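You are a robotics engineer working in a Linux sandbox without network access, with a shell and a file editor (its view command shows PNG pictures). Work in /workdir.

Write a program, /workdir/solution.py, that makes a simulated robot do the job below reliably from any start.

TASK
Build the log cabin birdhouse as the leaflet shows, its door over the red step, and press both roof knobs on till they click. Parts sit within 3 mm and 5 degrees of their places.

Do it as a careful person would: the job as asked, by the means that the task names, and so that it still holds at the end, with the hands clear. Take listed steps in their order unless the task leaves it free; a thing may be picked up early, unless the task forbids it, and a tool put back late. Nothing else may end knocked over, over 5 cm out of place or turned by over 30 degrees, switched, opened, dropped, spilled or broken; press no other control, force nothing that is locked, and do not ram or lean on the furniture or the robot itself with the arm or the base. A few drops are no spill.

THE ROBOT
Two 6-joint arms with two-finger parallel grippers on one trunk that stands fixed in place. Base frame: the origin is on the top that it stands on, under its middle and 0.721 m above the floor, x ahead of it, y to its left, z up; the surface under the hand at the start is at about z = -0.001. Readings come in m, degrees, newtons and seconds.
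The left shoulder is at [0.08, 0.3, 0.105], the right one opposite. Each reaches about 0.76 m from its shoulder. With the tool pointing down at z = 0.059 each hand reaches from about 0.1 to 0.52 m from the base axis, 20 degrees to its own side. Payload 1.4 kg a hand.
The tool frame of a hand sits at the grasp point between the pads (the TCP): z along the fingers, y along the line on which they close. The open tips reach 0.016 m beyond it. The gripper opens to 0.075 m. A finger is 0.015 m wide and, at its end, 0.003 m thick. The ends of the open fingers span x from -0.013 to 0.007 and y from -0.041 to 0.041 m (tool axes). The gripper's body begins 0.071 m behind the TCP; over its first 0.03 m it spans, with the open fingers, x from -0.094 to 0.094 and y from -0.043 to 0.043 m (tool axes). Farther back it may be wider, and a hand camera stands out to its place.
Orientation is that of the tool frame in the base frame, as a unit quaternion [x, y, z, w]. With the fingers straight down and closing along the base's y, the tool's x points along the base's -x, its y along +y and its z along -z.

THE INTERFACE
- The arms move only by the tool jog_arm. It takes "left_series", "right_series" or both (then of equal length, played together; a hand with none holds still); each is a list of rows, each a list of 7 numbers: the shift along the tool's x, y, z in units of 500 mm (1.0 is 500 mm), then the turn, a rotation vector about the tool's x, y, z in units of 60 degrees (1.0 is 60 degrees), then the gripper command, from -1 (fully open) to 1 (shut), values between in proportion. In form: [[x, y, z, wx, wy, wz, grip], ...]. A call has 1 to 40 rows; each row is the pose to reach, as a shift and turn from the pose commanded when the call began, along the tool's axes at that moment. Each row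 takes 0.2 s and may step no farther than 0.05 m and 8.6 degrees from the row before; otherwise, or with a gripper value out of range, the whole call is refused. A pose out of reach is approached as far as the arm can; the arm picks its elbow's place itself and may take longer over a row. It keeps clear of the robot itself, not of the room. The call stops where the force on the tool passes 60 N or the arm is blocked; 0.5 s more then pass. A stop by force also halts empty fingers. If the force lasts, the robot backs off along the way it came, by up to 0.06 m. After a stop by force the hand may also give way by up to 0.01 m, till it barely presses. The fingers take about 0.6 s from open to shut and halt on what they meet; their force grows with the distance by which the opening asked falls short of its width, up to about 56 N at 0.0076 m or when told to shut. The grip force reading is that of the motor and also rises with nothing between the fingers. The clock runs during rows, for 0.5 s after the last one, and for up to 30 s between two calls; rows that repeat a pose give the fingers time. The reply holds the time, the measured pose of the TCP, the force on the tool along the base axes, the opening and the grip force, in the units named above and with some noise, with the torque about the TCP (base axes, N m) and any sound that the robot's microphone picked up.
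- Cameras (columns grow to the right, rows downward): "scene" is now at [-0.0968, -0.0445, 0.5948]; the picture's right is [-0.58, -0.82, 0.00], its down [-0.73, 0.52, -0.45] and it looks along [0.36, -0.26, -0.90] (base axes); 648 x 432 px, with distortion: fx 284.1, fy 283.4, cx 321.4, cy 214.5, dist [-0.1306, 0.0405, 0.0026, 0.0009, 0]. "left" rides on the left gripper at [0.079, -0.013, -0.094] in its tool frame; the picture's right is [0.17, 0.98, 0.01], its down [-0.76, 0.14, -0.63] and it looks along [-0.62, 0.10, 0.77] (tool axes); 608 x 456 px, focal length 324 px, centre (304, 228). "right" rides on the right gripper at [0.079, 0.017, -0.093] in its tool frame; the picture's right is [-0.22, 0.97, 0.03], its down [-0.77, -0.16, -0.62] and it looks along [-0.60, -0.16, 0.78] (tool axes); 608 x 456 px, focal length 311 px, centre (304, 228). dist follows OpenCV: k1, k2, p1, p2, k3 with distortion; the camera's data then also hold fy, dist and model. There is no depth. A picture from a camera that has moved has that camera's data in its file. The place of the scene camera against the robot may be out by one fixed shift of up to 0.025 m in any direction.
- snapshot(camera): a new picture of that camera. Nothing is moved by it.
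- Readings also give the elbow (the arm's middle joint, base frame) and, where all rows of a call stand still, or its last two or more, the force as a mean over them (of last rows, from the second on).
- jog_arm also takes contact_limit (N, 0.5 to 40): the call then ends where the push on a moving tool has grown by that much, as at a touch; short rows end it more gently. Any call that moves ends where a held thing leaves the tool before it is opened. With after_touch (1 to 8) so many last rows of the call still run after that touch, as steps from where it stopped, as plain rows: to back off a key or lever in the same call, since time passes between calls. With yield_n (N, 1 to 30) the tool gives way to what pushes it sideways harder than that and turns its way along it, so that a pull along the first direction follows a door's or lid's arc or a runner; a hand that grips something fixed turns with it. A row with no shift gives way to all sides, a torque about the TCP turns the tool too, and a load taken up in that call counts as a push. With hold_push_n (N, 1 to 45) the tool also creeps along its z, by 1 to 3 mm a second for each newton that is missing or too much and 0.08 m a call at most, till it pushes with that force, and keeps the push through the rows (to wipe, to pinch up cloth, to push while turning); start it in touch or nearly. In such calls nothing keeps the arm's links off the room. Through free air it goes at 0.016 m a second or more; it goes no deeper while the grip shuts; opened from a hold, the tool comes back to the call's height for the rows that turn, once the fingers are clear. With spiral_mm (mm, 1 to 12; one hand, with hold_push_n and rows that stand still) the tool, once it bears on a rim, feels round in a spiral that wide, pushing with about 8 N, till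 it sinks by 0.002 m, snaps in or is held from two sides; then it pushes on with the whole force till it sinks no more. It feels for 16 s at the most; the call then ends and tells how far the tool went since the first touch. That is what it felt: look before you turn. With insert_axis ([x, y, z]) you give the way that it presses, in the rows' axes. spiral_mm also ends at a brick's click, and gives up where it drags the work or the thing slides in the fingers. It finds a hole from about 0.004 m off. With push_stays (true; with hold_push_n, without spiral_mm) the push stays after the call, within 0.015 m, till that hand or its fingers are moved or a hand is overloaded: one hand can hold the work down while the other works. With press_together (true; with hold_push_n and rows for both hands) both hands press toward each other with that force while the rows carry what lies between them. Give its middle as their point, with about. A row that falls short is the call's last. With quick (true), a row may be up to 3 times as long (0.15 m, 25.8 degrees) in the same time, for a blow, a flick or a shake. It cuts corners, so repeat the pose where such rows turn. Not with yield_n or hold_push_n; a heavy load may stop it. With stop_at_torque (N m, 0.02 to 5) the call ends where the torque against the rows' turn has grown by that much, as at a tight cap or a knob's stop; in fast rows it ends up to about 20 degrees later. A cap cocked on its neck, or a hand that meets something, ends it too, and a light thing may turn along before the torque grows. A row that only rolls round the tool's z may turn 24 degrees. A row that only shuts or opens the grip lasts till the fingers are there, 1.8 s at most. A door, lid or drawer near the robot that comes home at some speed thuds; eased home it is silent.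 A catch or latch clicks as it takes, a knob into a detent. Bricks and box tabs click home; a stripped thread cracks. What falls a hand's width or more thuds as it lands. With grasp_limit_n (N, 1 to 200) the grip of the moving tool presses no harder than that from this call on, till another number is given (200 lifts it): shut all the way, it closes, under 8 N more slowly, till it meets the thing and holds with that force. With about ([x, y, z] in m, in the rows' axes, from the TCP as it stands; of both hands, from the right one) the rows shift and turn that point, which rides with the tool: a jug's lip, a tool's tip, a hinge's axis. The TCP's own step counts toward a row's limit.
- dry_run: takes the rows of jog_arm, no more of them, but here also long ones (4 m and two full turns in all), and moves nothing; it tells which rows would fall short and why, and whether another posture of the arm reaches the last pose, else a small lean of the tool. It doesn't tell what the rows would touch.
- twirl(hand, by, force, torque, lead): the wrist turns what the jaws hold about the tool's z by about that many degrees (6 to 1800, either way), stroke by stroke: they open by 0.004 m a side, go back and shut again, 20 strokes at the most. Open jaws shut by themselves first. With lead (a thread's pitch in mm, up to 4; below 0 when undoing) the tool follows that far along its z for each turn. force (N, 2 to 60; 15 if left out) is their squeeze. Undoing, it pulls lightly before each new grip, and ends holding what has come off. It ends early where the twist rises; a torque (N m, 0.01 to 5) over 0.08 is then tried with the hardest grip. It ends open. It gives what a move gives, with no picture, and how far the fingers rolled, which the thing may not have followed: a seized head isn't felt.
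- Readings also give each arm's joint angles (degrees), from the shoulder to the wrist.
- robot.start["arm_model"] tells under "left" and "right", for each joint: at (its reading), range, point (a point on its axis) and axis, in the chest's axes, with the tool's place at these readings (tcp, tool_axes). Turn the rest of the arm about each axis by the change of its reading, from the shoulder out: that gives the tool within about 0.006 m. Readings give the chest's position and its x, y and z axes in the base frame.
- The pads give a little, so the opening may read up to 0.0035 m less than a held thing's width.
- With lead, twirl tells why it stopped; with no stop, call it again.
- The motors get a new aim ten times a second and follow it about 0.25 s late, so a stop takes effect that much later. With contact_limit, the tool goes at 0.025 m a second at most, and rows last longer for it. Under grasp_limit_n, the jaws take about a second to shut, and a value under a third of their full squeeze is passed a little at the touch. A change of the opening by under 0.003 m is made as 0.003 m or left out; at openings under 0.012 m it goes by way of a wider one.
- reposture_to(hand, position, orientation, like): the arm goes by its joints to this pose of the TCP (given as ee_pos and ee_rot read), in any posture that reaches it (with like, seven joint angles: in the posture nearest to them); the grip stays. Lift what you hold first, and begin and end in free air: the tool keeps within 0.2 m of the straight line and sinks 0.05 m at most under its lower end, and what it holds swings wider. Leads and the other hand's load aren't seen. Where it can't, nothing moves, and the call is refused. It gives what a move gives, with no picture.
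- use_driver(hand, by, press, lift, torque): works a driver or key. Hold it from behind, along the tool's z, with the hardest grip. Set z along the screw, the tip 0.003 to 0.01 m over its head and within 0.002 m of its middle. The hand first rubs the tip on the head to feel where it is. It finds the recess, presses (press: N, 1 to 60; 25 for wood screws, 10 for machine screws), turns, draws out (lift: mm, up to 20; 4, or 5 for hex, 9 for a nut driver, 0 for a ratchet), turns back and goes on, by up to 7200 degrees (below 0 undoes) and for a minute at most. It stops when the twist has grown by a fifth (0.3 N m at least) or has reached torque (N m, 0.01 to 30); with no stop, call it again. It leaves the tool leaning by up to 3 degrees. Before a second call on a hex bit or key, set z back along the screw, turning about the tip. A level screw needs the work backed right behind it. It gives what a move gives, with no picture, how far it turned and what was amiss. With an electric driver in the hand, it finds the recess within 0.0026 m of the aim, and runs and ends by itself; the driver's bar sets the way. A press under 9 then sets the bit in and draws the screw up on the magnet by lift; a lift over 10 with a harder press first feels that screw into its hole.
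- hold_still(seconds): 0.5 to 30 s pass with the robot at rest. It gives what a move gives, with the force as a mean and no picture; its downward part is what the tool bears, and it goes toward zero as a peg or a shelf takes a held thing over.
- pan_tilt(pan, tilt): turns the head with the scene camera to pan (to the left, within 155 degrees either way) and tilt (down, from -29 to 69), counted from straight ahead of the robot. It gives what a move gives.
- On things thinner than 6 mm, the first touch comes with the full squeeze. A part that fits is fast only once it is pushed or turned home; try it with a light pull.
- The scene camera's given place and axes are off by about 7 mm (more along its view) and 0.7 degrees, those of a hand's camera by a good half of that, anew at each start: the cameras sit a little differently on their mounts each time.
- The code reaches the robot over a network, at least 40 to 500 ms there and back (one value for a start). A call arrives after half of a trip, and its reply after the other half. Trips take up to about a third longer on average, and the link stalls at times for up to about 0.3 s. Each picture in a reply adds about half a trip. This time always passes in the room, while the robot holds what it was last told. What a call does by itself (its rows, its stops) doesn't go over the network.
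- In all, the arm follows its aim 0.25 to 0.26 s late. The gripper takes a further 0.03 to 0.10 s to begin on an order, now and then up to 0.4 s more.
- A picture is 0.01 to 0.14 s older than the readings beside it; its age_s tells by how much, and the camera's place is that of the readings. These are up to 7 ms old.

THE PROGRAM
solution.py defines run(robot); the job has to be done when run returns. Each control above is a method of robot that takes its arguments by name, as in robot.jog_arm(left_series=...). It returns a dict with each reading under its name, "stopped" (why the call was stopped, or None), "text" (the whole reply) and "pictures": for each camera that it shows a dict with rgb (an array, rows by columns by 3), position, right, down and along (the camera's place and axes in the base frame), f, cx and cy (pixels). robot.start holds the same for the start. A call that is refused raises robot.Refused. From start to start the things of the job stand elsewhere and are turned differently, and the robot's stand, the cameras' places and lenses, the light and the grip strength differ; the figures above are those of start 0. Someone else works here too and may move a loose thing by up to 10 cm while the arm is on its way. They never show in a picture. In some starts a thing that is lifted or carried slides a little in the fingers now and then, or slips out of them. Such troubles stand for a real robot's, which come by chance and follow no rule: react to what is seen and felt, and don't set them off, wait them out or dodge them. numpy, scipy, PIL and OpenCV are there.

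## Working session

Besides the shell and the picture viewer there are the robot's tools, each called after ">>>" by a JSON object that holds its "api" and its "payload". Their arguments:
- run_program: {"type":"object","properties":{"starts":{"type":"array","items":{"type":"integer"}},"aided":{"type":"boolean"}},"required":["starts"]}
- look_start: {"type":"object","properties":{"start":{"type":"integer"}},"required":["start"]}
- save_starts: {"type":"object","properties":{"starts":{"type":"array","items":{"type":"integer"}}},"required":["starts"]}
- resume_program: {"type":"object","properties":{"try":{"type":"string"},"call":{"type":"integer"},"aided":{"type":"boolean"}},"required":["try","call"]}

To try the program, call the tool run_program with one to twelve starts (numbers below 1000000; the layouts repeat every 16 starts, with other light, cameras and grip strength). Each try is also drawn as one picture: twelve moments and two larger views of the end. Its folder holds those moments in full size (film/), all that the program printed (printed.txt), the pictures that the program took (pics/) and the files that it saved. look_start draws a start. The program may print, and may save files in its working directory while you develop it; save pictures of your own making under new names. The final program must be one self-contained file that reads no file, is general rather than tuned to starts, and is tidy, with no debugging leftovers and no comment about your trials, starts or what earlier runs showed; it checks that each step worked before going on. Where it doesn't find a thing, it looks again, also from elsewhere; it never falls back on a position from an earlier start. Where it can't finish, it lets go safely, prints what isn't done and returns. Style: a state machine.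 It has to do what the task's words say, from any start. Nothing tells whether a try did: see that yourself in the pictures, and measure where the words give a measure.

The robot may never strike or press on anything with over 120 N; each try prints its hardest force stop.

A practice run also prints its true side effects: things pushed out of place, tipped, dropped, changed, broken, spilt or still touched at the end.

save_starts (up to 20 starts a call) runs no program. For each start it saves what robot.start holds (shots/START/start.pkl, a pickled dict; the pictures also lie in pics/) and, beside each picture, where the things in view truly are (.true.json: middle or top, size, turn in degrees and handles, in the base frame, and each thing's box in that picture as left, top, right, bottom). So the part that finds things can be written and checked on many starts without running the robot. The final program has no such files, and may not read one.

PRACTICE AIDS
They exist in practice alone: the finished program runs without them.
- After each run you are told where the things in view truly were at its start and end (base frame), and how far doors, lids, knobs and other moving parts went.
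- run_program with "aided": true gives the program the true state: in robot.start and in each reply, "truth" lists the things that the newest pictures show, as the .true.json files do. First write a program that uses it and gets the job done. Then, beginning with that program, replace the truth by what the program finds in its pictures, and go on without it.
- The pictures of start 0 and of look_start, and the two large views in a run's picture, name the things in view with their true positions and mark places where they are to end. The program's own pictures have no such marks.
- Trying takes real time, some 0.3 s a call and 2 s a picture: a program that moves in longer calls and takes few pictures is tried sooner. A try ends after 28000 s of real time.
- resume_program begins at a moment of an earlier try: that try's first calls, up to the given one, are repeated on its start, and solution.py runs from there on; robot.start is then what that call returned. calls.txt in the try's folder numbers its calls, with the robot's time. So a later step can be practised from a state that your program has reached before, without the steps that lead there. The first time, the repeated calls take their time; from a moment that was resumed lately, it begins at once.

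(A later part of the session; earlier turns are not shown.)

```bash
cd /workdir; ls -R runs/003_start0; cat runs/003_start0/calls.txt; grep -v "^left\|chest" runs/003_start0/printed.txt | cut -c1-300 | sed -n 30,110p; python3 - <<'EOF'
import pickle
L=pickle.load(open('runs/003_start0/log.pkl','rb'))
names=set()
for tag,r in L:
    for t in r.get('truth') or []:
        if t['name'] not in names:
            names.add(t['name']); print(t)
print(L[2][1].keys())
EOF
```

```text
runs/003_start0:
calls.txt
film
film.png
log.pkl
pics
printed.txt
solution.py

runs/003_start0/film:
00_0s.png
01_0s.png
02_3s.png
03_3s.png
04_3s.png
05_5s.png
06_5s.png
07_10s.png
08_10s.png
09_10s.png
10_12s.png
11_12s.png

runs/003_start0/pics:
000_left.json
000_left.png
000_right.json
000_right.png
000_scene.json
000_scene.png
002_scene.json
002_scene.png
004_scene.json
004_scene.png
008_right.json
008_right.png
1 2.3 s pan_tilt
2 2.6 s snapshot
3 4.3 s pan_tilt
4 4.5 s snapshot
5 7.3 s pan_tilt
6 9.0 s reposture_to
7 9.3 s snapshot
8 12.2 s jog_arm
right_force: [-0.1, 0.8, 0.5]
right_ft_torque: [0.01, 0.02, -0.03]
right_grip_width: 0.075
right_gripper_force: 0.1
right_joint angles: [0.6, 26.3, 0.0, 73.4, 82.2, 89.6, 0.5]
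right_elbow: [0.1971, -0.299, 0.3421]
head pan, tilt: [-150.0, 45.0]
== snap
taken
== pan
t: 7.3
right_ee_pos: [0.3965, -0.2951, 0.1209]
right_ee_rot: [-0.001, 1.0, 0.003, -0.017]
right_force: [-0.4, -0.5, 0.0]
right_ft_torque: [0.01, -0.01, 0.04]
right_grip_width: 0.075
right_gripper_force: 0.1
right_joint angles: [0.6, 26.3, 0.0, 73.4, 82.2, 89.6, 0.5]
right_elbow: [0.1971, -0.299, 0.3421]
head pan, tilt: [-35.1, 59.9]
refused (0.3, -0.26, 0.2) it found no way there; nothing moved
== rep
t: 9.0
right_ee_pos: [0.3023, -0.2606, 0.0997]
right_ee_rot: [0.0, 1.0, 0.003, -0.003]
right_force: [3.3, 0.1, 0.5]
right_ft_torque: [0.07, 0.03, 0.04]
right_grip_width: 0.075
right_gripper_force: 0.1
right_joint angles: [7.7, 4.4, 0.0, 105.9, 70.1, 89.7, 7.6]
right_elbow: [0.1, -0.295, 0.368]
head pan, tilt: [-35.1, 59.9]
== snap
taken
[{'name': 'birdhouse floor', 'centre': [0.267, -0.264, 0.012], 'size': [0.19, 0.192, 0.026], 'yaw': 87.0, 'tilt': 0, 'foot_top_z': [-0.001, 0.024]}, {'name': 'short log', 'centre': [0.364, -0.127, 0.014], 'size': [0.144, 0.02, 0.02], 'yaw': -9.0, 'tilt': 0, 'foot_top_z': [0.005, 0.024]}, {'name': 's
refused (0.3, -0.05, 0.2) it found no way there; nothing moved
refused (0.4, -0.05, 0.1) it found no way there; nothing moved
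refused (0.25, -0.03, 0.18) it found no way there; nothing moved
refused (0.2, -0.55, 0.2) it found no way there; nothing moved
refused (0.06, -0.57, 0.16) it found no way there; nothing moved
refused (-0.1, -0.45, 0.3) it found no way there; nothing moved
== jog
t: 12.2
right_ee_pos: [0.299, -0.2601, 0.1054]
right_ee_rot: [-0.001, 1.0, 0.002, -0.01]
right_force: [0.0, 0.0, -1.4]
right_ft_torque: [0.06, -0.02, 0.03]
right_grip_width: 0.075
right_gripper_force: 0.0
right_joint angles: [7.8, 4.2, 0.0, 104.9, 72.0, 89.7, 7.8]
right_elbow: [0.0991, -0.295, 0.368]
right joints allow a turn about the tool's z of: [110.0, -130.0]
head pan, tilt: [-35.1, 59.9]
dict_keys([])
{'name': 'birdhouse floor', 'centre': [0.267, -0.264, 0.012], 'size': [0.19, 0.192, 0.026], 'yaw': 87.0, 'tilt': 0, 'foot_top_z': [-0.001, 0.024]}
{'name': 'long log', 'centre': [0.204, -0.695, 0.014], 'size': [0.17, 0.02, 0.02], 'yaw': 171.0, 'tilt': 0, 'foot_top_z': [0.005, 0.024]}
{'name': 'short log', 'centre': [0.364, -0.127, 0.014], 'size': [0.144, 0.02, 0.02], 'yaw': -9.0, 'tilt': 0, 'foot_top_z': [0.005, 0.024]}
{'name': 'door gable', 'centre': [0.261, -0.028, 0.053], 'size': [0.17, 0.02, 0.096], 'yaw': -98.0, 'tilt': 0, 'foot_top_z': [0.005, 0.101]}
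{'name': 'plain gable', 'centre': [0.185, -0.024, 0.053], 'size': [0.17, 0.02, 0.096], 'yaw': -102.0, 'tilt': 0, 'foot_top_z': [0.005, 0.101]}
{'name': 'birdhouse roof', 'centre': [0.036, -0.574, 0.044], 'size': [0.196, 0.148, 0.079], 'yaw': -99.0, 'tilt': 0, 'foot_top_z': [0.005, 0.084]}
{'name': 'gable tray', 'centre': [0.299, 0.004, 0.005], 'size': [0.31, 0.34, 0.013], 'yaw': 82.0, 'tilt': 0, 'foot_top_z': [-0.001, 0.012]}
{'name': 'roof tray', 'centre': [0.135, -0.566, 0.005], 'size': [0.31, 0.38, 0.013], 'yaw': 87.0, 'tilt': 0, 'foot_top_z': [-0.001, 0.012]}
dict_keys(['stopped', 'text', 'taken', 'truth', 'pictures'])
```

```bash
cd /workdir; python3 - <<'EOF'
import cv2,numpy as np
a=cv2.imread('runs/003_start0/pics/002_scene.png')
cv2.imwrite('v/a.png',cv2.resize(a,None,fx=2,fy=2,interpolation=cv2.INTER_CUBIC))
EOF
```

```text
(no output)
```

View /workdir/v/a.png

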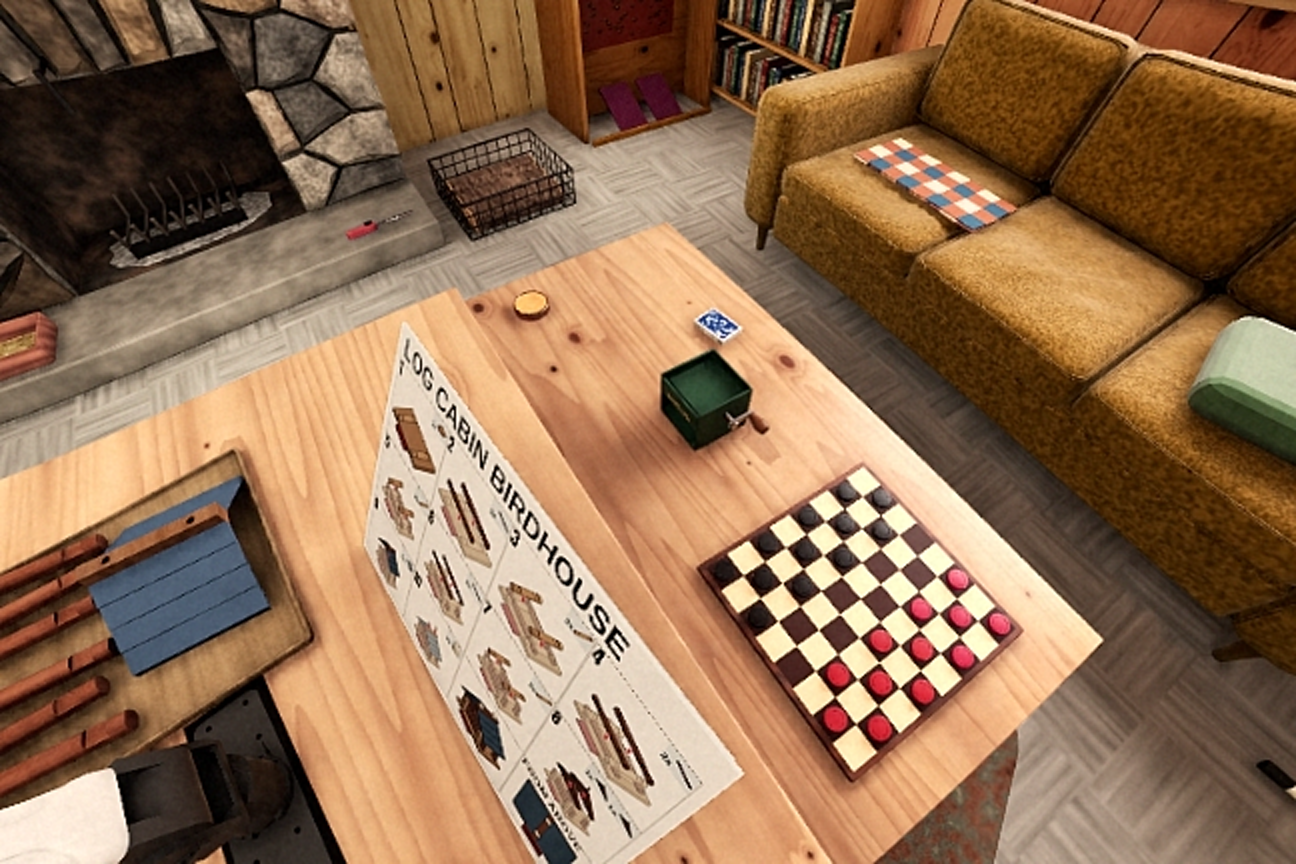

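View /workdir/runs/003_start0/pics/008_right.png

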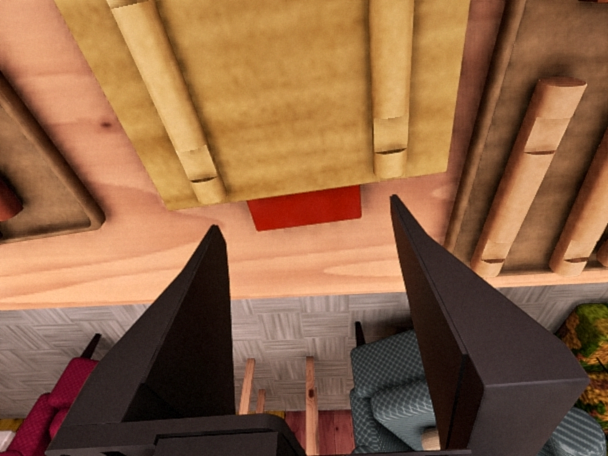

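```bash
cd /workdir; mkdir -p src; cat > src/kin0.py <<'EOF'
import numpy as np, pickle
from scipy.spatial.transform import Rotation as Rot
def T_(R=None,p=None):
    T=np.eye(4)
    if R is not None: T[:3,:3]=R
    if p is not None: T[:3,3]=p
    return T
def rx(a): a=np.radians(a); c,s=np.cos(a),np.sin(a); return np.array([[1,0,0],[0,c,-s],[0,s,c]])
def ry(a): a=np.radians(a); c,s=np.cos(a),np.sin(a); return np.array([[c,0,s],[0,1,0],[-s,0,c]])
def rz(a): a=np.radians(a); c,s=np.cos(a),np.sin(a); return np.array([[c,-s,0],[s,c,0],[0,0,1]])
LO=np.array([-148,-88,2,-88,2,-118.]);HI=np.array([173,118,175,88,178,118.])
def fk(q,side=-1):
    m=-side
    T=T_(rz(m*q[0]),[0.06,0.3*side,0.105])@T_(ry(q[1]),[0.02,0,0])@T_(ry(q[2]),[0,0,0.264])@T_(ry(q[3]),[-0.06,0,0.245])
    T=T@T_(rx(m*(q[4]-90)),[0,0,0.074])@T_(rz(m*q[5]))@T_(None,[0.044,0,0.1663])
    return T
def ik(T,side=-1):
    m=-side
    R=T[:3,:3];W=T[:3,3]-R@[0.044,0,0.1663]-[0.06,0.3*side,0.105]
    a=np.degrees(np.arctan2(W[1],W[0]))
    Rl=rz(-a)@R
    p,b,c=Rot.from_matrix(Rl).as_euler('YXZ',degrees=True)
    if p<-60:p+=360
    u=np.hypot(W[0],W[1])-0.02-0.074*np.sin(np.radians(p));v=W[2]-0.074*np.cos(np.radians(p))
    l1,l2=0.264,np.hypot(0.245,0.06);d=np.hypot(u,v)
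    ce=(d*d-l1*l1-l2*l2)/(2*l1*l2)
    if abs(ce)>1:return None
    e=np.arccos(ce);q2=np.degrees(np.arctan2(u,v)-np.arctan2(l2*np.sin(e),l1+l2*ce));q3=np.degrees(e+np.arctan2(0.06,0.245))
    return np.array([m*a,q2,q3,p-q2-q3,90+m*b,m*c])
def margin(q): return -99 if q is None else min((q-LO).min(),(HI-q).min())
def pose(r,h='right'): return T_(Rot.from_quat(r[h+'_ee_rot']).as_matrix(),r[h+'_ee_pos'])
def jq(r,h='right'): return np.delete(np.array(r[h+'_joint angles']),2)
def camT(p): return T_(np.array([p['right'],p['down'],p['along']]).T,p['position'])
DOWN=np.diag([-1,1,-1.])
def lookat(eye,at,C,side=-1):
    """tool pose with the camera at eye looking at at; best roll"""
    z=np.array(at,float)-eye;z/=np.linalg.norm(z);best=None
    x0=np.cross(z,[0.3,0.1,1]);x0/=np.linalg.norm(x0);R0=np.array([x0,np.cross(z,x0),z]).T
    for a in range(0,360,10):
        T=T_(R0@rz(a),eye)@np.linalg.inv(C);q=ik(T,side);s=margin(q)
        if q is None: continue
        s=min(s,8)-0.02*abs(q[5])-0.03*abs(q[4]-90)+50*min(T[2,3]-0.1,0)
        if best is None or s>best[0]:best=(s,T,q)
    return best
EOF
python3 - <<'EOF'
import sys;sys.path.insert(0,'src')
from kin0 import *
np.set_printoptions(precision=4,suppress=True,linewidth=150)
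L=pickle.load(open('runs/003_start0/log.pkl','rb'))
for tag,r in L:
    if 'right_ee_pos' in r and tag!='pan':
        for h,s in(('right',-1),('left',1)):
            T=pose(r,h);F=fk(jq(r,h),s)
            print(h,(F[:3,3]-T[:3,3])*1000,Rot.from_matrix(F[:3,:3].T@T[:3,:3]).as_rotvec(degrees=True),ik(T,s)-jq(r,h))
for i in range(16):
    r=pickle.load(open(f'shots/{i}/start.pkl','rb'))
    C=np.linalg.inv(pose(r))@camT(r['pictures']['right'])
    print(i,C[:3,3],C[:3,2],C[:3,0],r['pictures']['right']['f'],[k for k in r['pictures']['right'] if k in('dist','model')],r['right_ee_pos'])
r=L[0][1];p=r['pictures']['scene']
import cv2
K=np.array([[p['f'],0,p['cx']],[0,p['fy'],p['cy']],[0,0,1]])
for uv in [(331,356),(484,246)]:
    n=cv2.undistortPoints(np.array([[uv]],float),K,p['dist']).ravel();d=camT(p)[:3,:3]@[n[0],n[1],1]
    print(p['position']-d*p['position'][2]/d[2])
EOF
```

```text
right [ 0.1101 -0.1174 -0.0677] [ 0.0397  0.0445 -0.0058] [ 0.0352  0.0199 -0.0356  0.0602  0.0381  0.0291]
left [-0.0841 -0.1763 -0.4083] [-0.0339 -0.0027 -0.1113] [-0.0245  0.0223 -0.1256  0.1012  0.0342  0.0868]
right [ 0.1524  0.1317 -0.1609] [-0.1    -0.0929  0.0984] [-0.0864 -0.1394  0.0972 -0.0626 -0.0863  0.0126]
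left [-0.1841  0.1237 -0.4083] [-0.0347 -0.0022  0.0033] [ 0.0336  0.048  -0.1629  0.1127  0.0342  0.0304]
right [ 0.1128 -0.2396  0.0343] [-0.0801  0.0155 -0.1182] [ 0.0211 -0.0095  0.0211 -0.0072 -0.0818 -0.0972]
left [-0.1841  0.0237 -0.4083] [-0.0347 -0.0022  0.0033] [ 0.0187  0.0478 -0.1626  0.1128  0.0344  0.0155]
0 [ 0.0785  0.0161 -0.0935] [-0.6021 -0.1585  0.7826] [-0.2219  0.9747  0.0267] 310.6 [] [0.3965, -0.2954, 0.1209]
1 [ 0.0789  0.0158 -0.0931] [-0.6392 -0.1574  0.7528] [-0.179   0.9824  0.0534] 377.0 [] [0.3975, -0.2962, 0.1199]
2 [ 0.082   0.0113 -0.0939] [-0.6487 -0.1432  0.7474] [-0.184   0.9825  0.0284] 349.0 [] [0.3972, -0.2962, 0.1203]
3 [ 0.0834  0.0106 -0.0977] [-0.6082 -0.0715  0.7905] [-0.2268  0.97   -0.0867] 320.7 [] [0.3973, -0.2963, 0.121]
4 [ 0.0799  0.0137 -0.0963] [-0.5756 -0.1282  0.8077] [-0.1935  0.9809  0.0178] 351.2 [] [0.3968, -0.2956, 0.1206]
5 [ 0.0841  0.0156 -0.0958] [-0.6321 -0.1565  0.759 ] [-0.2563  0.9665 -0.0143] 354.0 [] [0.3972, -0.2957, 0.1204]
6 [ 0.0804  0.0183 -0.0925] [-0.6312 -0.0679  0.7727] [-0.2096  0.974  -0.0856] 381.8 [] [0.2716, -0.4644, 0.1189]
7 [ 0.0848  0.012  -0.0964] [-0.6333 -0.1006  0.7674] [-0.1257  0.9917  0.0262] 330.2 [] [0.3965, -0.2963, 0.1216]
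8 [ 0.0758  0.0165 -0.0926] [-0.5697 -0.1673  0.8046] [-0.2632  0.9647  0.0143] 325.4 [] [0.2611, -0.4762, 0.1198]
9 [ 0.0755  0.0128 -0.0938] [-0.5821 -0.16    0.7972] [-0.2142  0.976   0.0395] 361.7 [] [0.3974, -0.2961, 0.1202]
10 [ 0.0801  0.0103 -0.0959] [-0.591  -0.1661  0.7894] [-0.2109  0.9763  0.0476] 341.8 [] [0.3985, -0.2959, 0.1198]
11 [ 0.0729  0.0171 -0.0912] [-0.6631 -0.1302  0.7372] [-0.1425  0.9888  0.0466] 358.6 [] [0.252, -0.4877, 0.126]
12 [ 0.0862  0.0107 -0.0954] [-0.6277 -0.1495  0.7639] [-0.2217  0.9751  0.0087] 367.5 [] [0.3964, -0.296, 0.1206]
13 [ 0.0788  0.0109 -0.0957] [-0.6949 -0.1657  0.6998] [-0.2281  0.9736  0.0038] 381.8 [] [0.3979, -0.2962, 0.12]
14 [ 0.0821  0.0216 -0.0941] [-0.5814 -0.148   0.8001] [-0.2229  0.9747  0.0184] 372.9 [] [0.2785, -0.456, 0.1206]
15 [ 0.0837  0.0212 -0.0951] [-0.6417 -0.1745  0.7469] [-0.1662  0.9822  0.0866] 318.7 [] [0.397, -0.2965, 0.1309]
[-0.1134 -0.0552  0.    ]
[-0.1366 -0.475   0.    ]
```

```bash
cd /workdir; cat > src/ex1.py <<'EOF'
LOG=[]
class Arm:
    def __init__(s,robot):
        s.robot=robot; r=robot.start; s.C=np.linalg.inv(pose(r))@camT(r['pictures']['right'])
        T=pose(r); s.r=robot.reposture_to(hand='right',position=list(T[:3,3]),orientation=list(Rot.from_matrix(T[:3,:3]).as_quat())); s.T=T; s.g=-1
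    def path(s,Ts,**kw):
        for i in range(0,len(Ts),40):
            rows=[]
            for T in Ts[i:i+40]:
                D=np.linalg.inv(s.T)@T
                rows.append(list(D[:3,3]/0.5)+list(Rot.from_matrix(D[:3,:3]).as_rotvec(degrees=True)/60)+[s.g])
            s.r=s.robot.jog_arm(right_series=[[float(x) for x in r] for r in rows],**kw); s.T=Ts[i:i+40][-1]
            if s.r['stopped']: print('STOP',s.r['text'])
        return s.r
    def goq(s,q):
        q0=ik(s.T);n=2
        while True:
            Ts=[fk(q0+(q-q0)*k/n) for k in range(n+1)]
            if all(np.linalg.norm(a[:3,3]-b[:3,3])<0.04 and Rot.from_matrix(a[:3,:3].T@b[:3,:3]).magnitude()<np.radians(7.5) for a,b in zip(Ts,Ts[1:])):break
            n+=1
        for i in range(1,n+1,15): s.path(Ts[i:i+15])
    def via(s,q):
        q0=ik(s.T); up=lambda q:np.array([q[0],min(q[1],5),60,60,q[4],q[5]])
        s.goq(up(q0)); s.goq(up(q)); s.goq(q)
    def snap(s,tag):
        r=s.robot.snapshot(camera='right'); LOG.append((tag,s.r,r,s.T)); print(tag,jq(s.r),ik(s.T).round(1),(pose(s.r)[:3,3]-s.T[:3,3]).round(4))
VIEWS=[('leaf',(-0.05,-0.45,0.30),(-0.2,-0.35,0.14)),('leaf',(-0.06,-0.45,0.22),(-0.16,-0.38,0.06)),('leaf',(-0.08,-0.22,0.28),(-0.2,-0.2,0.14)),('leaf',(-0.06,-0.22,0.2),(-0.15,-0.17,0.06)),
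('floor',(0.26,-0.264,0.24),(0.267,-0.264,0.01)),('floor',(0.22,-0.264,0.18),(0.31,-0.264,0.01)),
('logs',(0.30,-0.1,0.19),(0.37,-0.08,0.01)),('logs',(0.33,-0.2,0.15),(0.38,-0.11,0.01)),
('gable',(0.35,-0.08,0.22),(0.26,-0.028,0.05)),('gable',(0.22,-0.11,0.24),(0.22,-0.028,0.05)),('gable',(0.1,-0.06,0.22),(0.185,-0.024,0.05)),
('knob',(0.24,0.03,0.19),(0.29,0.09,0.01)),('knob',(0.08,0.0,0.17),(0.085,0.06,0.01)),
('llogs',(0.18,-0.5,0.2),(0.22,-0.55,0.01)),('roof',(0.036,-0.56,0.28),(0.036,-0.574,0.05)),('roof',(0.05,-0.42,0.2),(0.036,-0.574,0.05)),('roof',(0.16,-0.54,0.22),(0.036,-0.574,0.05))]
def run(robot):
    a=Arm(robot)
    for tag,e,t in VIEWS:
        b=lookat(np.array(e),t,a.C)
        if b is None or margin(b[2])<1: print('skip',tag);continue
        a.via(b[2]); a.snap(tag)
    print(robot.dry_run(right_series=[[0,0,0.1,0,0,0,-1],[0,0,-1.5,0,0,0,-1]])['text'])
    pickle.dump(LOG,open('log.pkl','wb'))
EOF
cat src/kin0.py src/ex1.py > solution.py
python3 - <<'EOF'
from solution import *
np.set_printoptions(precision=3,suppress=True,linewidth=150)
r=pickle.load(open(f'shots/0/start.pkl','rb'))
C=np.linalg.inv(pose(r))@camT(r['pictures']['right'])
for tag,e,t in VIEWS:
    b=lookat(np.array(e),t,C)
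    print(tag,None if b is None else (b[2],round(margin(b[2])),b[1][:3,3]))
EOF
```

```text
leaf (array([-155.253,   -8.177,   88.475,   92.086,   97.039,   46.437]), -7, array([-0.131, -0.401,  0.222]))
leaf (array([-94.252,   6.16 , 147.66 ,  76.039, 155.824, -63.813]), 12, array([-0.116, -0.404,  0.121]))
leaf (array([118.737,  -0.565, 113.111,  79.365,  31.679,  12.66 ]), 9, array([-0.161, -0.201,  0.189]))
leaf (array([151.025,   0.272, 109.571,  72.319,  89.082, -13.52 ]), 16, array([-0.129, -0.187,  0.104]))
floor (array([-24.54 ,   3.112, 118.525,  77.991,  56.305,  39.718]), 10, array([ 0.269, -0.268,  0.117]))
floor (array([ 12.485,  10.724, 107.663,  72.559,  90.974,  -6.636]), 15, array([ 0.281, -0.259,  0.073]))
logs (array([25.094, 36.778, 72.206, 79.98 , 69.459, 20.23 ]), 8, array([ 0.349, -0.084,  0.078]))
logs (array([ 31.931,  29.593,  83.787,  70.638,  86.706, -37.702]), 17, array([ 0.364, -0.131,  0.054]))
gable (array([  58.332,   15.588,   89.958,   78.69 ,   96.951, -100.323]), 9, array([ 0.289, -0.049,  0.118]))
gable (array([ 74.73 ,  12.576,  95.608,  79.377, 108.46 , -51.357]), 9, array([ 0.214, -0.059,  0.128]))
gable (array([61.444, 16.261, 90.698, 79.152, 81.718, 26.938]), 9, array([ 0.156, -0.032,  0.114]))
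knob (array([45.606, 46.682, 57.996, 78.131, 58.665, 30.117]), 10, array([0.276, 0.071, 0.08 ]))
knob (array([71.013, 37.107, 79.898, 75.252, 61.713, 16.491]), 13, array([0.085, 0.049, 0.057]))
llogs (array([-75.113,  24.748,  93.74 ,  79.378,  63.088,   9.214]), 9, array([ 0.207, -0.536,  0.085]))
roof (array([-126.332,    1.375,  110.92 ,   73.971,   50.328,   60.587]), 14, array([ 0.03 , -0.57 ,  0.157]))
roof (array([-89.753, -10.55 , 115.155,  68.17 ,  92.097, -11.116]), 20, array([ 0.046, -0.511,  0.117]))
roof (array([-92.165,   6.745,  98.056,  78.415,  89.646,  53.983]), 10, array([ 0.087, -0.565,  0.124]))
```

```bash
cd /workdir; python3 - <<'EOF'
s=open('src/ex1.py').read()
s=s.replace("('leaf',(-0.05,-0.45,0.30),(-0.2,-0.35,0.14)),('leaf',(-0.06,-0.45,0.22),(-0.16,-0.38,0.06)),('leaf',(-0.08,-0.22,0.28),(-0.2,-0.2,0.14)),('leaf',(-0.06,-0.22,0.2),(-0.15,-0.17,0.06)),\n","")
s=s.replace("('roof',(0.16,-0.54,0.22),(0.036,-0.574,0.05))]","('roof',(0.16,-0.54,0.22),(0.036,-0.574,0.05)),\n('leaf',(-0.03,-0.45,0.25),(-0.2,-0.37,0.14)),('leaf',(-0.04,-0.47,0.2),(-0.16,-0.38,0.06)),('leaf',(-0.04,-0.2,0.25),(-0.2,-0.2,0.14)),('leaf',(-0.03,-0.2,0.2),(-0.15,-0.19,0.06))]")
open('src/ex1.py','w').write(s)
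EOF
cat src/kin0.py src/ex1.py > solution.py
python3 - <<'EOF'
from solution import *
np.set_printoptions(precision=3,suppress=True,linewidth=150)
r=pickle.load(open(f'shots/0/start.pkl','rb'))
C=np.linalg.inv(pose(r))@camT(r['pictures']['right'])
for tag,e,t in VIEWS[-4:]:
    b=lookat(np.array(e),t,C)
    print(tag,None if b is None else (b[2],round(margin(b[2])),b[1][:3,3]))
EOF
```

```text
leaf (array([-143.868,  -11.967,   99.271,   82.899,  108.859,   44.109]), 4, array([-0.13 , -0.408,  0.192]))
leaf (array([-88.641,  11.769, 152.858,  77.102, 160.457, -66.352]), 11, array([-0.108, -0.412,  0.115]))
leaf (array([162.033, -18.267, 106.695,  73.424,  89.983, -38.824]), 11, array([-0.143, -0.205,  0.183]))
leaf (array([156.682,  -9.958, 116.883,  70.698,  90.154, -34.424]), 16, array([-0.114, -0.198,  0.11 ]))
```

>>> {"api": "run_program", "payload": {"starts": [0], "aided": true}}

```text
start 0: the program ran to its end; ended at 161 s after 76 calls; force stops 1, the hardest at 60 N; side effects: none; picture: runs/004_start0/film.png
truly, at the start (base frame, m): birdhouse floor middle [0.267, -0.264, 0.012], turned 87.0 degrees; long log middle [0.204, -0.695, 0.014], turned 171.0 degrees; long log middle [0.213, -0.651, 0.014], turned -2.0 degrees; short log middle [0.364, -0.127, 0.014], turned -9.0 degrees; short log middle [0.377, -0.072, 0.014], turned -2.0 degrees; long log middle [0.222, -0.61, 0.014], turned -6.0 degrees; long log middle [0.216, -0.547, 0.014], turned -9.0 degrees; short log middle [0.377, -0.031, 0.014], turned -7.0 degrees; short log middle [0.381, 0.031, 0.014], turned -9.0 degrees; long log middle [0.235, -0.505, 0.014], turned 176.0 degrees; long log middle [0.217, -0.459, 0.014], turned -11.0 degrees; short log middle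 [0.399, 0.067, 0.014], turned 167.0 degrees; short log middle [0.396, 0.114, 0.014], turned -7.0 degrees; door gable middle [0.261, -0.028, 0.053], turned -98.0 degrees; plain gable middle [0.185, -0.024, 0.053], turned -102.0 degrees; birdhouse roof middle [0.036, -0.574, 0.044], turned -99.0 degrees
truly, at the end (base frame, m): birdhouse floor middle [0.267, -0.264, 0.012], turned 87.0 degrees; long log middle [0.203, -0.695, 0.014], turned 171.0 degrees; long log middle [0.213, -0.651, 0.014], turned -2.0 degrees; long log middle [0.222, -0.61, 0.014], turned -6.0 degrees; long log middle [0.216, -0.547, 0.014], turned -9.0 degrees; long log middle [0.217, -0.459, 0.014], turned -11.0 degrees; short log middle [0.396, 0.114, 0.014], turned -7.0 degrees; plain gable middle [0.185, -0.024, 0.053], turned -102.0 degrees; birdhouse roof middle [0.034, -0.559, 0.044], turned -99.0 degrees; roof knob middle [0.022, 0.083, 0.008], turned 111.0 degrees; gable tray middle [0.299, 0.004, 0.005], turned 82.0 degrees; birdhouse leaflet middle [-0.224, -0.254, 0.131], turned 87.0 degrees
8.3   15.6   90.    78.7   97.  -100.3] [0.0011 0.0008 0.0068]
gable [ 75.2  12.1  95.   79.5 109.  -51.2] [ 74.7  12.6  95.6  79.4 108.5 -51.4] [-0.0008  0.0027  0.0051]
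gable [61.5 16.1 90.  79.2 82.  26.8] [61.4 16.3 90.7 79.2 81.7 26.9] [0.0014 0.002  0.0027]
knob [45.6 46.1 58.2 78.  59.  29.9] [45.6 46.7 58.  78.1 58.7 30.1] [ 0.0003 -0.0005  0.0024]
knob [71.  36.4 79.4 75.6 62.1 16.3] [71.  37.1 79.9 75.3 61.7 16.5] [0.0017 0.0009 0.0051]
llogs [-75.1  24.5  92.8  79.4  62.9   9.5] [-75.1  24.7  93.7  79.4  63.1   9.2] [ 0.0017 -0.0038  0.0044]
roof [-126.1    1.5  110.9   73.3   49.9   61.2] [-126.3    1.4  110.9   74.    50.3   60.6] [ 0.0002 -0.003   0.0006]
roof [-89.7 -10.4 114.6  68.2  91.6 -10.9] [-89.8 -10.6 115.2  68.2  92.1 -11.1] [ 0.0015 -0.0024  0.0019]
roof [-92.4   6.4  97.5  78.3  89.3  53.9] [-92.2   6.7  98.1  78.4  89.6  54. ] [-0.0003 -0.0026  0.0038]
leaf [-144.2  -11.9   98.7   83.1  108.3   44.1] [-143.9  -12.    99.3   82.9  108.9   44.1] [-0.0008 -0.0009  0.002 ]
STOP t: 135.4
left_ee_pos: [0.3972, 0.295, 0.1159]
left_ee_rot: [0.0, 1.0, -0.004, -0.007]
left_force: [-0.6, 0.2, -0.2]
left_ft_torque: [0.0, -0.02, -0.02]
left_grip_width: 0.075
left_gripper_force: 0.0
left_joint angles: [0.5, 25.2, 0.0, 76.0, 79.6, 89.5, 0.6]
left_elbow: [0.1922, 0.2989, 0.3439]
right_ee_pos: [-0.1057, -0.5192, 0.1569]
right_ee_rot: [0.018, 0.806, 0.077, -0.587]
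right_force: [0.7, 0.4, 0.6]
right_ft_torque: [-0.01, -0.03, 0.05]
right_grip_width: 0.075
right_gripper_force: 0.0
right_joint angles: [-88.9, 9.6, 0.0, 126.8, 72.6, 160.1, -65.8]
right_elbow: [0.0611, -0.3639, 0.3652]
right joints allow a turn about the tool's z of: [200.0, -50.0]
chest position: [-0.0001, -0.0001, 0.105]
chest axes: [[1.0, 0.0, 0.0], [0.0, 1.0, 0.0], [0.0, 0.0, 1.0]]
head pan, tilt: [-35.2, 63.5]
stops so far: 1, the hardest at 60 N
stopped in row 14 (right hand): the force on the tool passed its limit at 60 N (the readings are from after the stop); the commanded pose is now the measured one
leaf [-88.6   8.9 129.5  73.1 163.  -63.8] [-88.6  11.8 152.9  77.1 160.5 -66.4] [ 0.002  -0.1001  0.0451]
leaf [100.7 -12.5  92.7  53.5  99.9 -42.6] [162.  -18.3 106.7  73.4  90.  -38.8] [0.1972 0.25   0.0961]
leaf [ 95.3  -1.6  90.9  58.1  97.1 -35.9] [156.7 -10.  116.9  70.7  90.2 -34.4] [0.1869 0.2544 0.1043]
right hand would fall short: row 2 (row 2: joint 4 at its end (1 is at the shoulder); short by 0.616 m and 0.0 degrees; no clear posture reaches the last pose from here)
```

```bash
cd /workdir; cat > mont.py <<'EOF'
import cv2,numpy as np
def mont(ims,name,cols=2,scale=1,labels=None):
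    out=[]
    for i,im in enumerate(ims):
        im=np.ascontiguousarray(im)
        if scale!=1: im=cv2.resize(im,None,fx=scale,fy=scale,interpolation=cv2.INTER_CUBIC if scale>1 else cv2.INTER_AREA)
        im=im.copy()
        if labels is not None: cv2.putText(im,str(labels[i]),(5,18),0,0.55,(0,255,255),2)
        out.append(im)
    h=max(i.shape[0] for i in out);w=max(i.shape[1] for i in out)
    out=[np.pad(i,((0,h-i.shape[0]),(0,w-i.shape[1]),(0,0))) for i in out]
    while len(out)%cols: out.append(out[0]*0)
    cv2.imwrite(name,np.vstack([np.hstack(out[i:i+cols]) for i in range(0,len(out),cols)]))
EOF
python3 - <<'EOF'
import pickle
from mont import *
L=pickle.load(open('runs/004_start0/log.pkl','rb'))
ims=[l[2]['pictures']['right']['rgb'][:,:,::-1] for l in L]
mont(ims[:4],'v/a.png',labels=range(4));mont(ims[4:8],'v/b.png',labels=range(4,8));mont(ims[8:12],'v/c.png',labels=range(8,12));mont(ims[12:16],'v/d.png',labels=range(12,16))
names=set()
for l in L:
    for t in l[2]['truth']:
        if t['name'] in('roof knob','birdhouse leaflet') and str(t) not in names: names.add(str(t));print(t)
EOF
```

```text
(no output)
```

View /workdir/v/a.png

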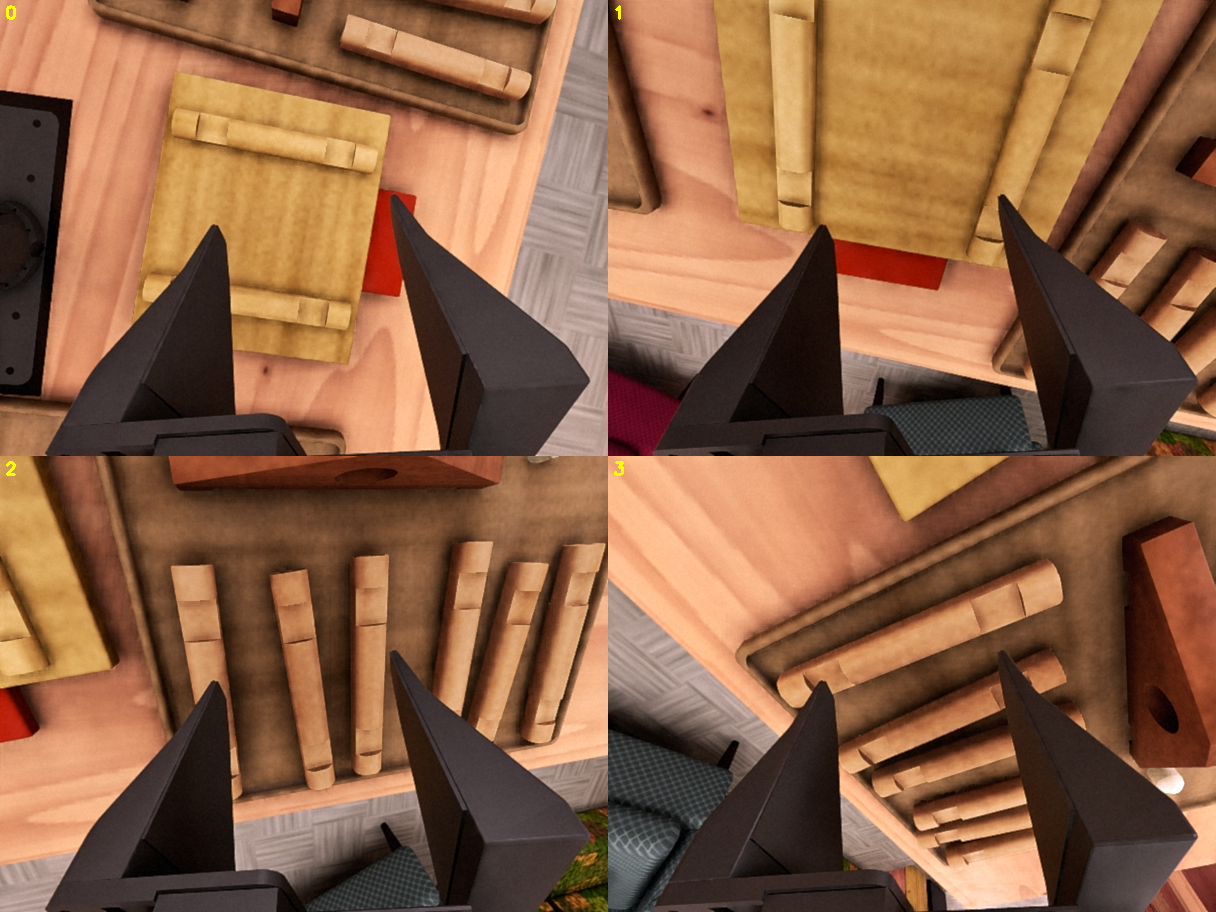

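View /workdir/v/b.png

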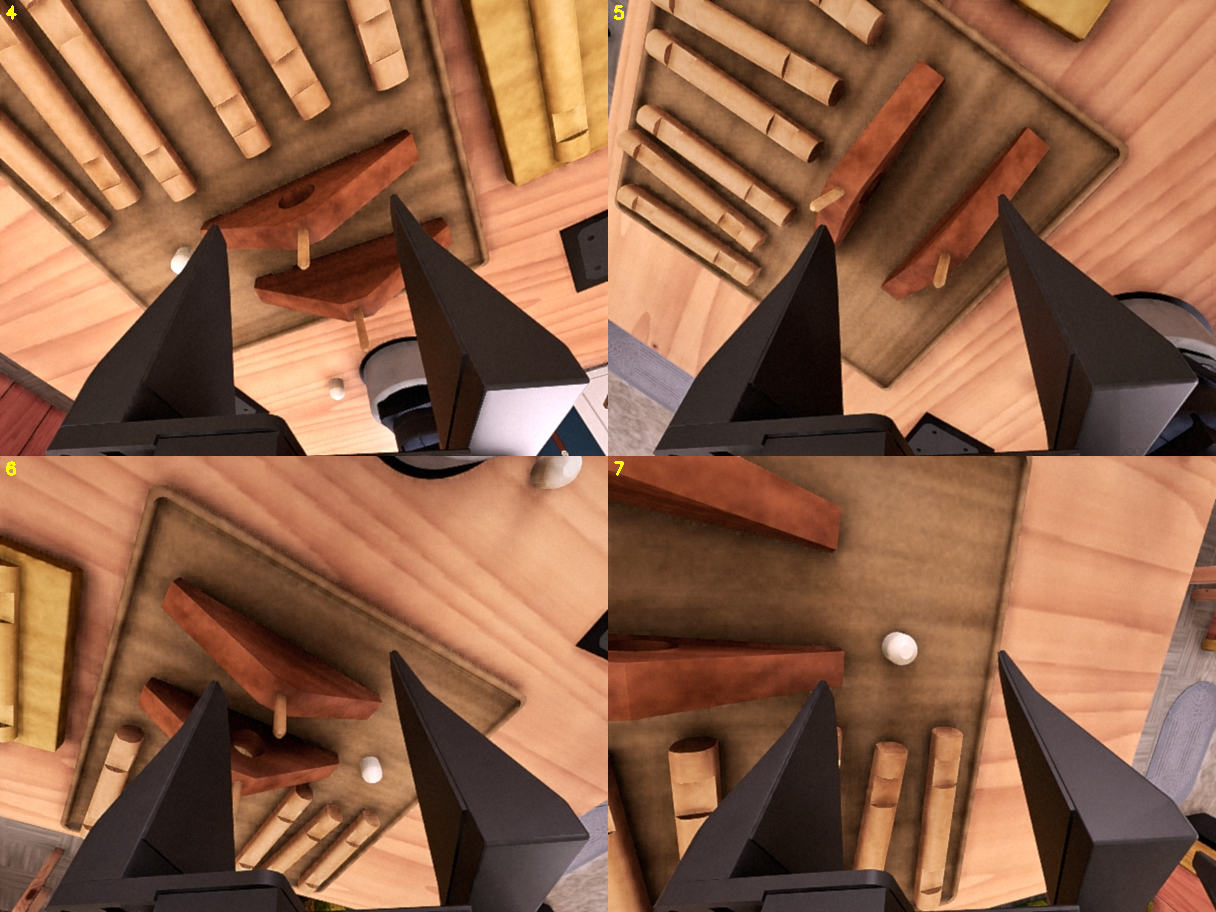

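View /workdir/v/c.png

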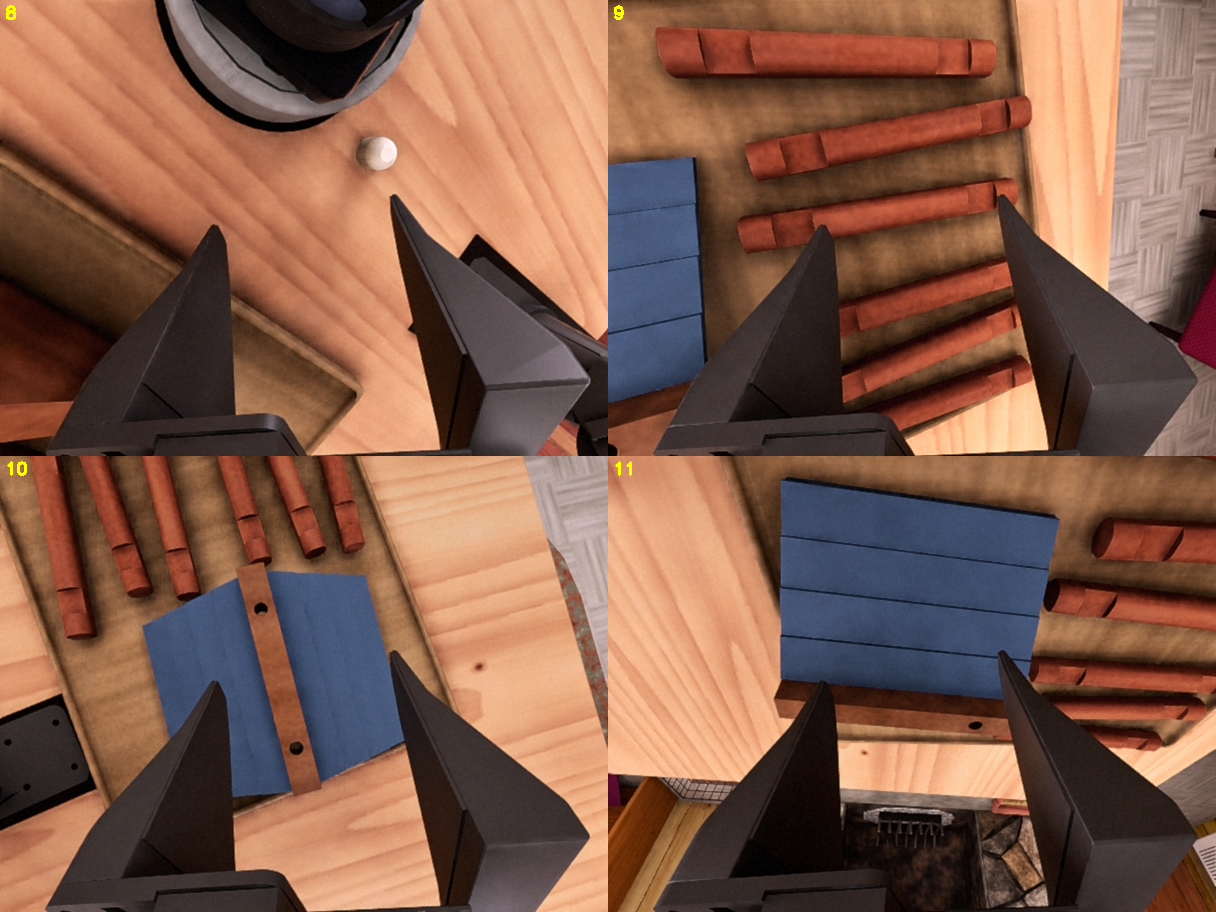

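View /workdir/v/d.png

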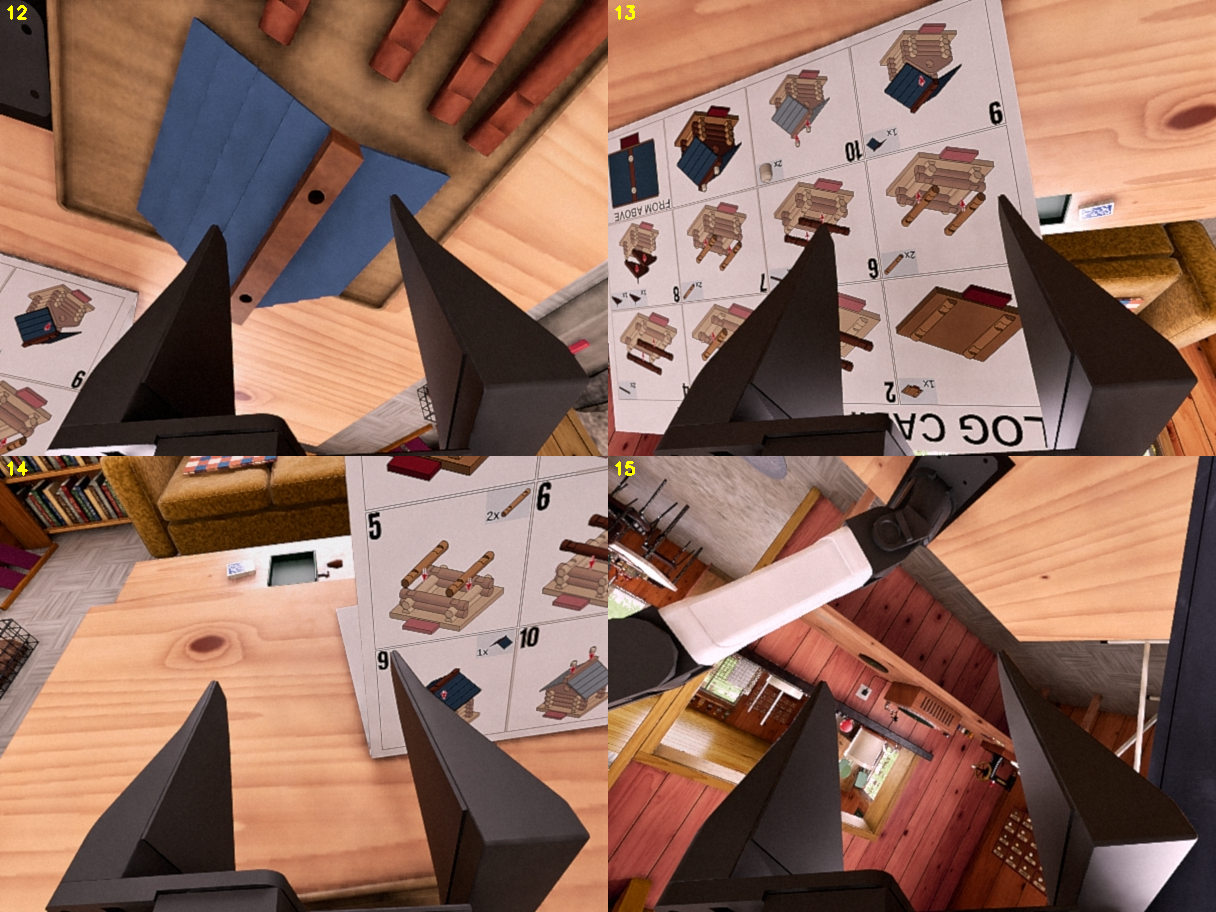

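```bash
cd /workdir; python3 - <<'EOF'
import pickle
from mont import *
L=pickle.load(open('runs/004_start0/log.pkl','rb'))
im=L[13][2]['pictures']['right']['rgb'][::-1,::-1,::-1]
cv2.imwrite('v/a.png',cv2.resize(im[60:450,190:608],None,fx=3,fy=3,interpolation=cv2.INTER_CUBIC))
print(L[7][2]['truth'][-3:])
EOF
cat runs/004_start0/pics/*true* 2>/dev/null | head; ls runs/004_start0/pics | head -50
```

```text
[{'name': 'door gable', 'centre': [0.261, -0.028, 0.053], 'size': [0.17, 0.02, 0.096], 'yaw': -98.0, 'tilt': 0, 'foot_top_z': [0.005, 0.101]}, {'name': 'plain gable', 'centre': [0.185, -0.024, 0.053], 'size': [0.17, 0.02, 0.096], 'yaw': -102.0, 'tilt': 0, 'foot_top_z': [0.005, 0.101]}, {'name': 'birdhouse roof', 'centre': [0.036, -0.574, 0.044], 'size': [0.196, 0.148, 0.079], 'yaw': -99.0, 'tilt': 0, 'foot_top_z': [0.005, 0.084]}]
000_left.json
000_left.png
000_right.json
000_right.png
000_scene.json
000_scene.png
006_right.json
006_right.png
012_right.json
012_right.png
017_right.json
017_right.png
023_right.json
023_right.png
028_right.json
028_right.png
033_right.json
033_right.png
039_right.json
039_right.png
044_right.json
044_right.png
049_right.json
049_right.png
056_right.json
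056_right.png
061_right.json
061_right.png
067_right.json
067_right.png
072_right.json
072_right.png
077_right.json
077_right.png
084_right.json
084_right.png
093_right.json
093_right.png
098_right.json
098_right.png
```

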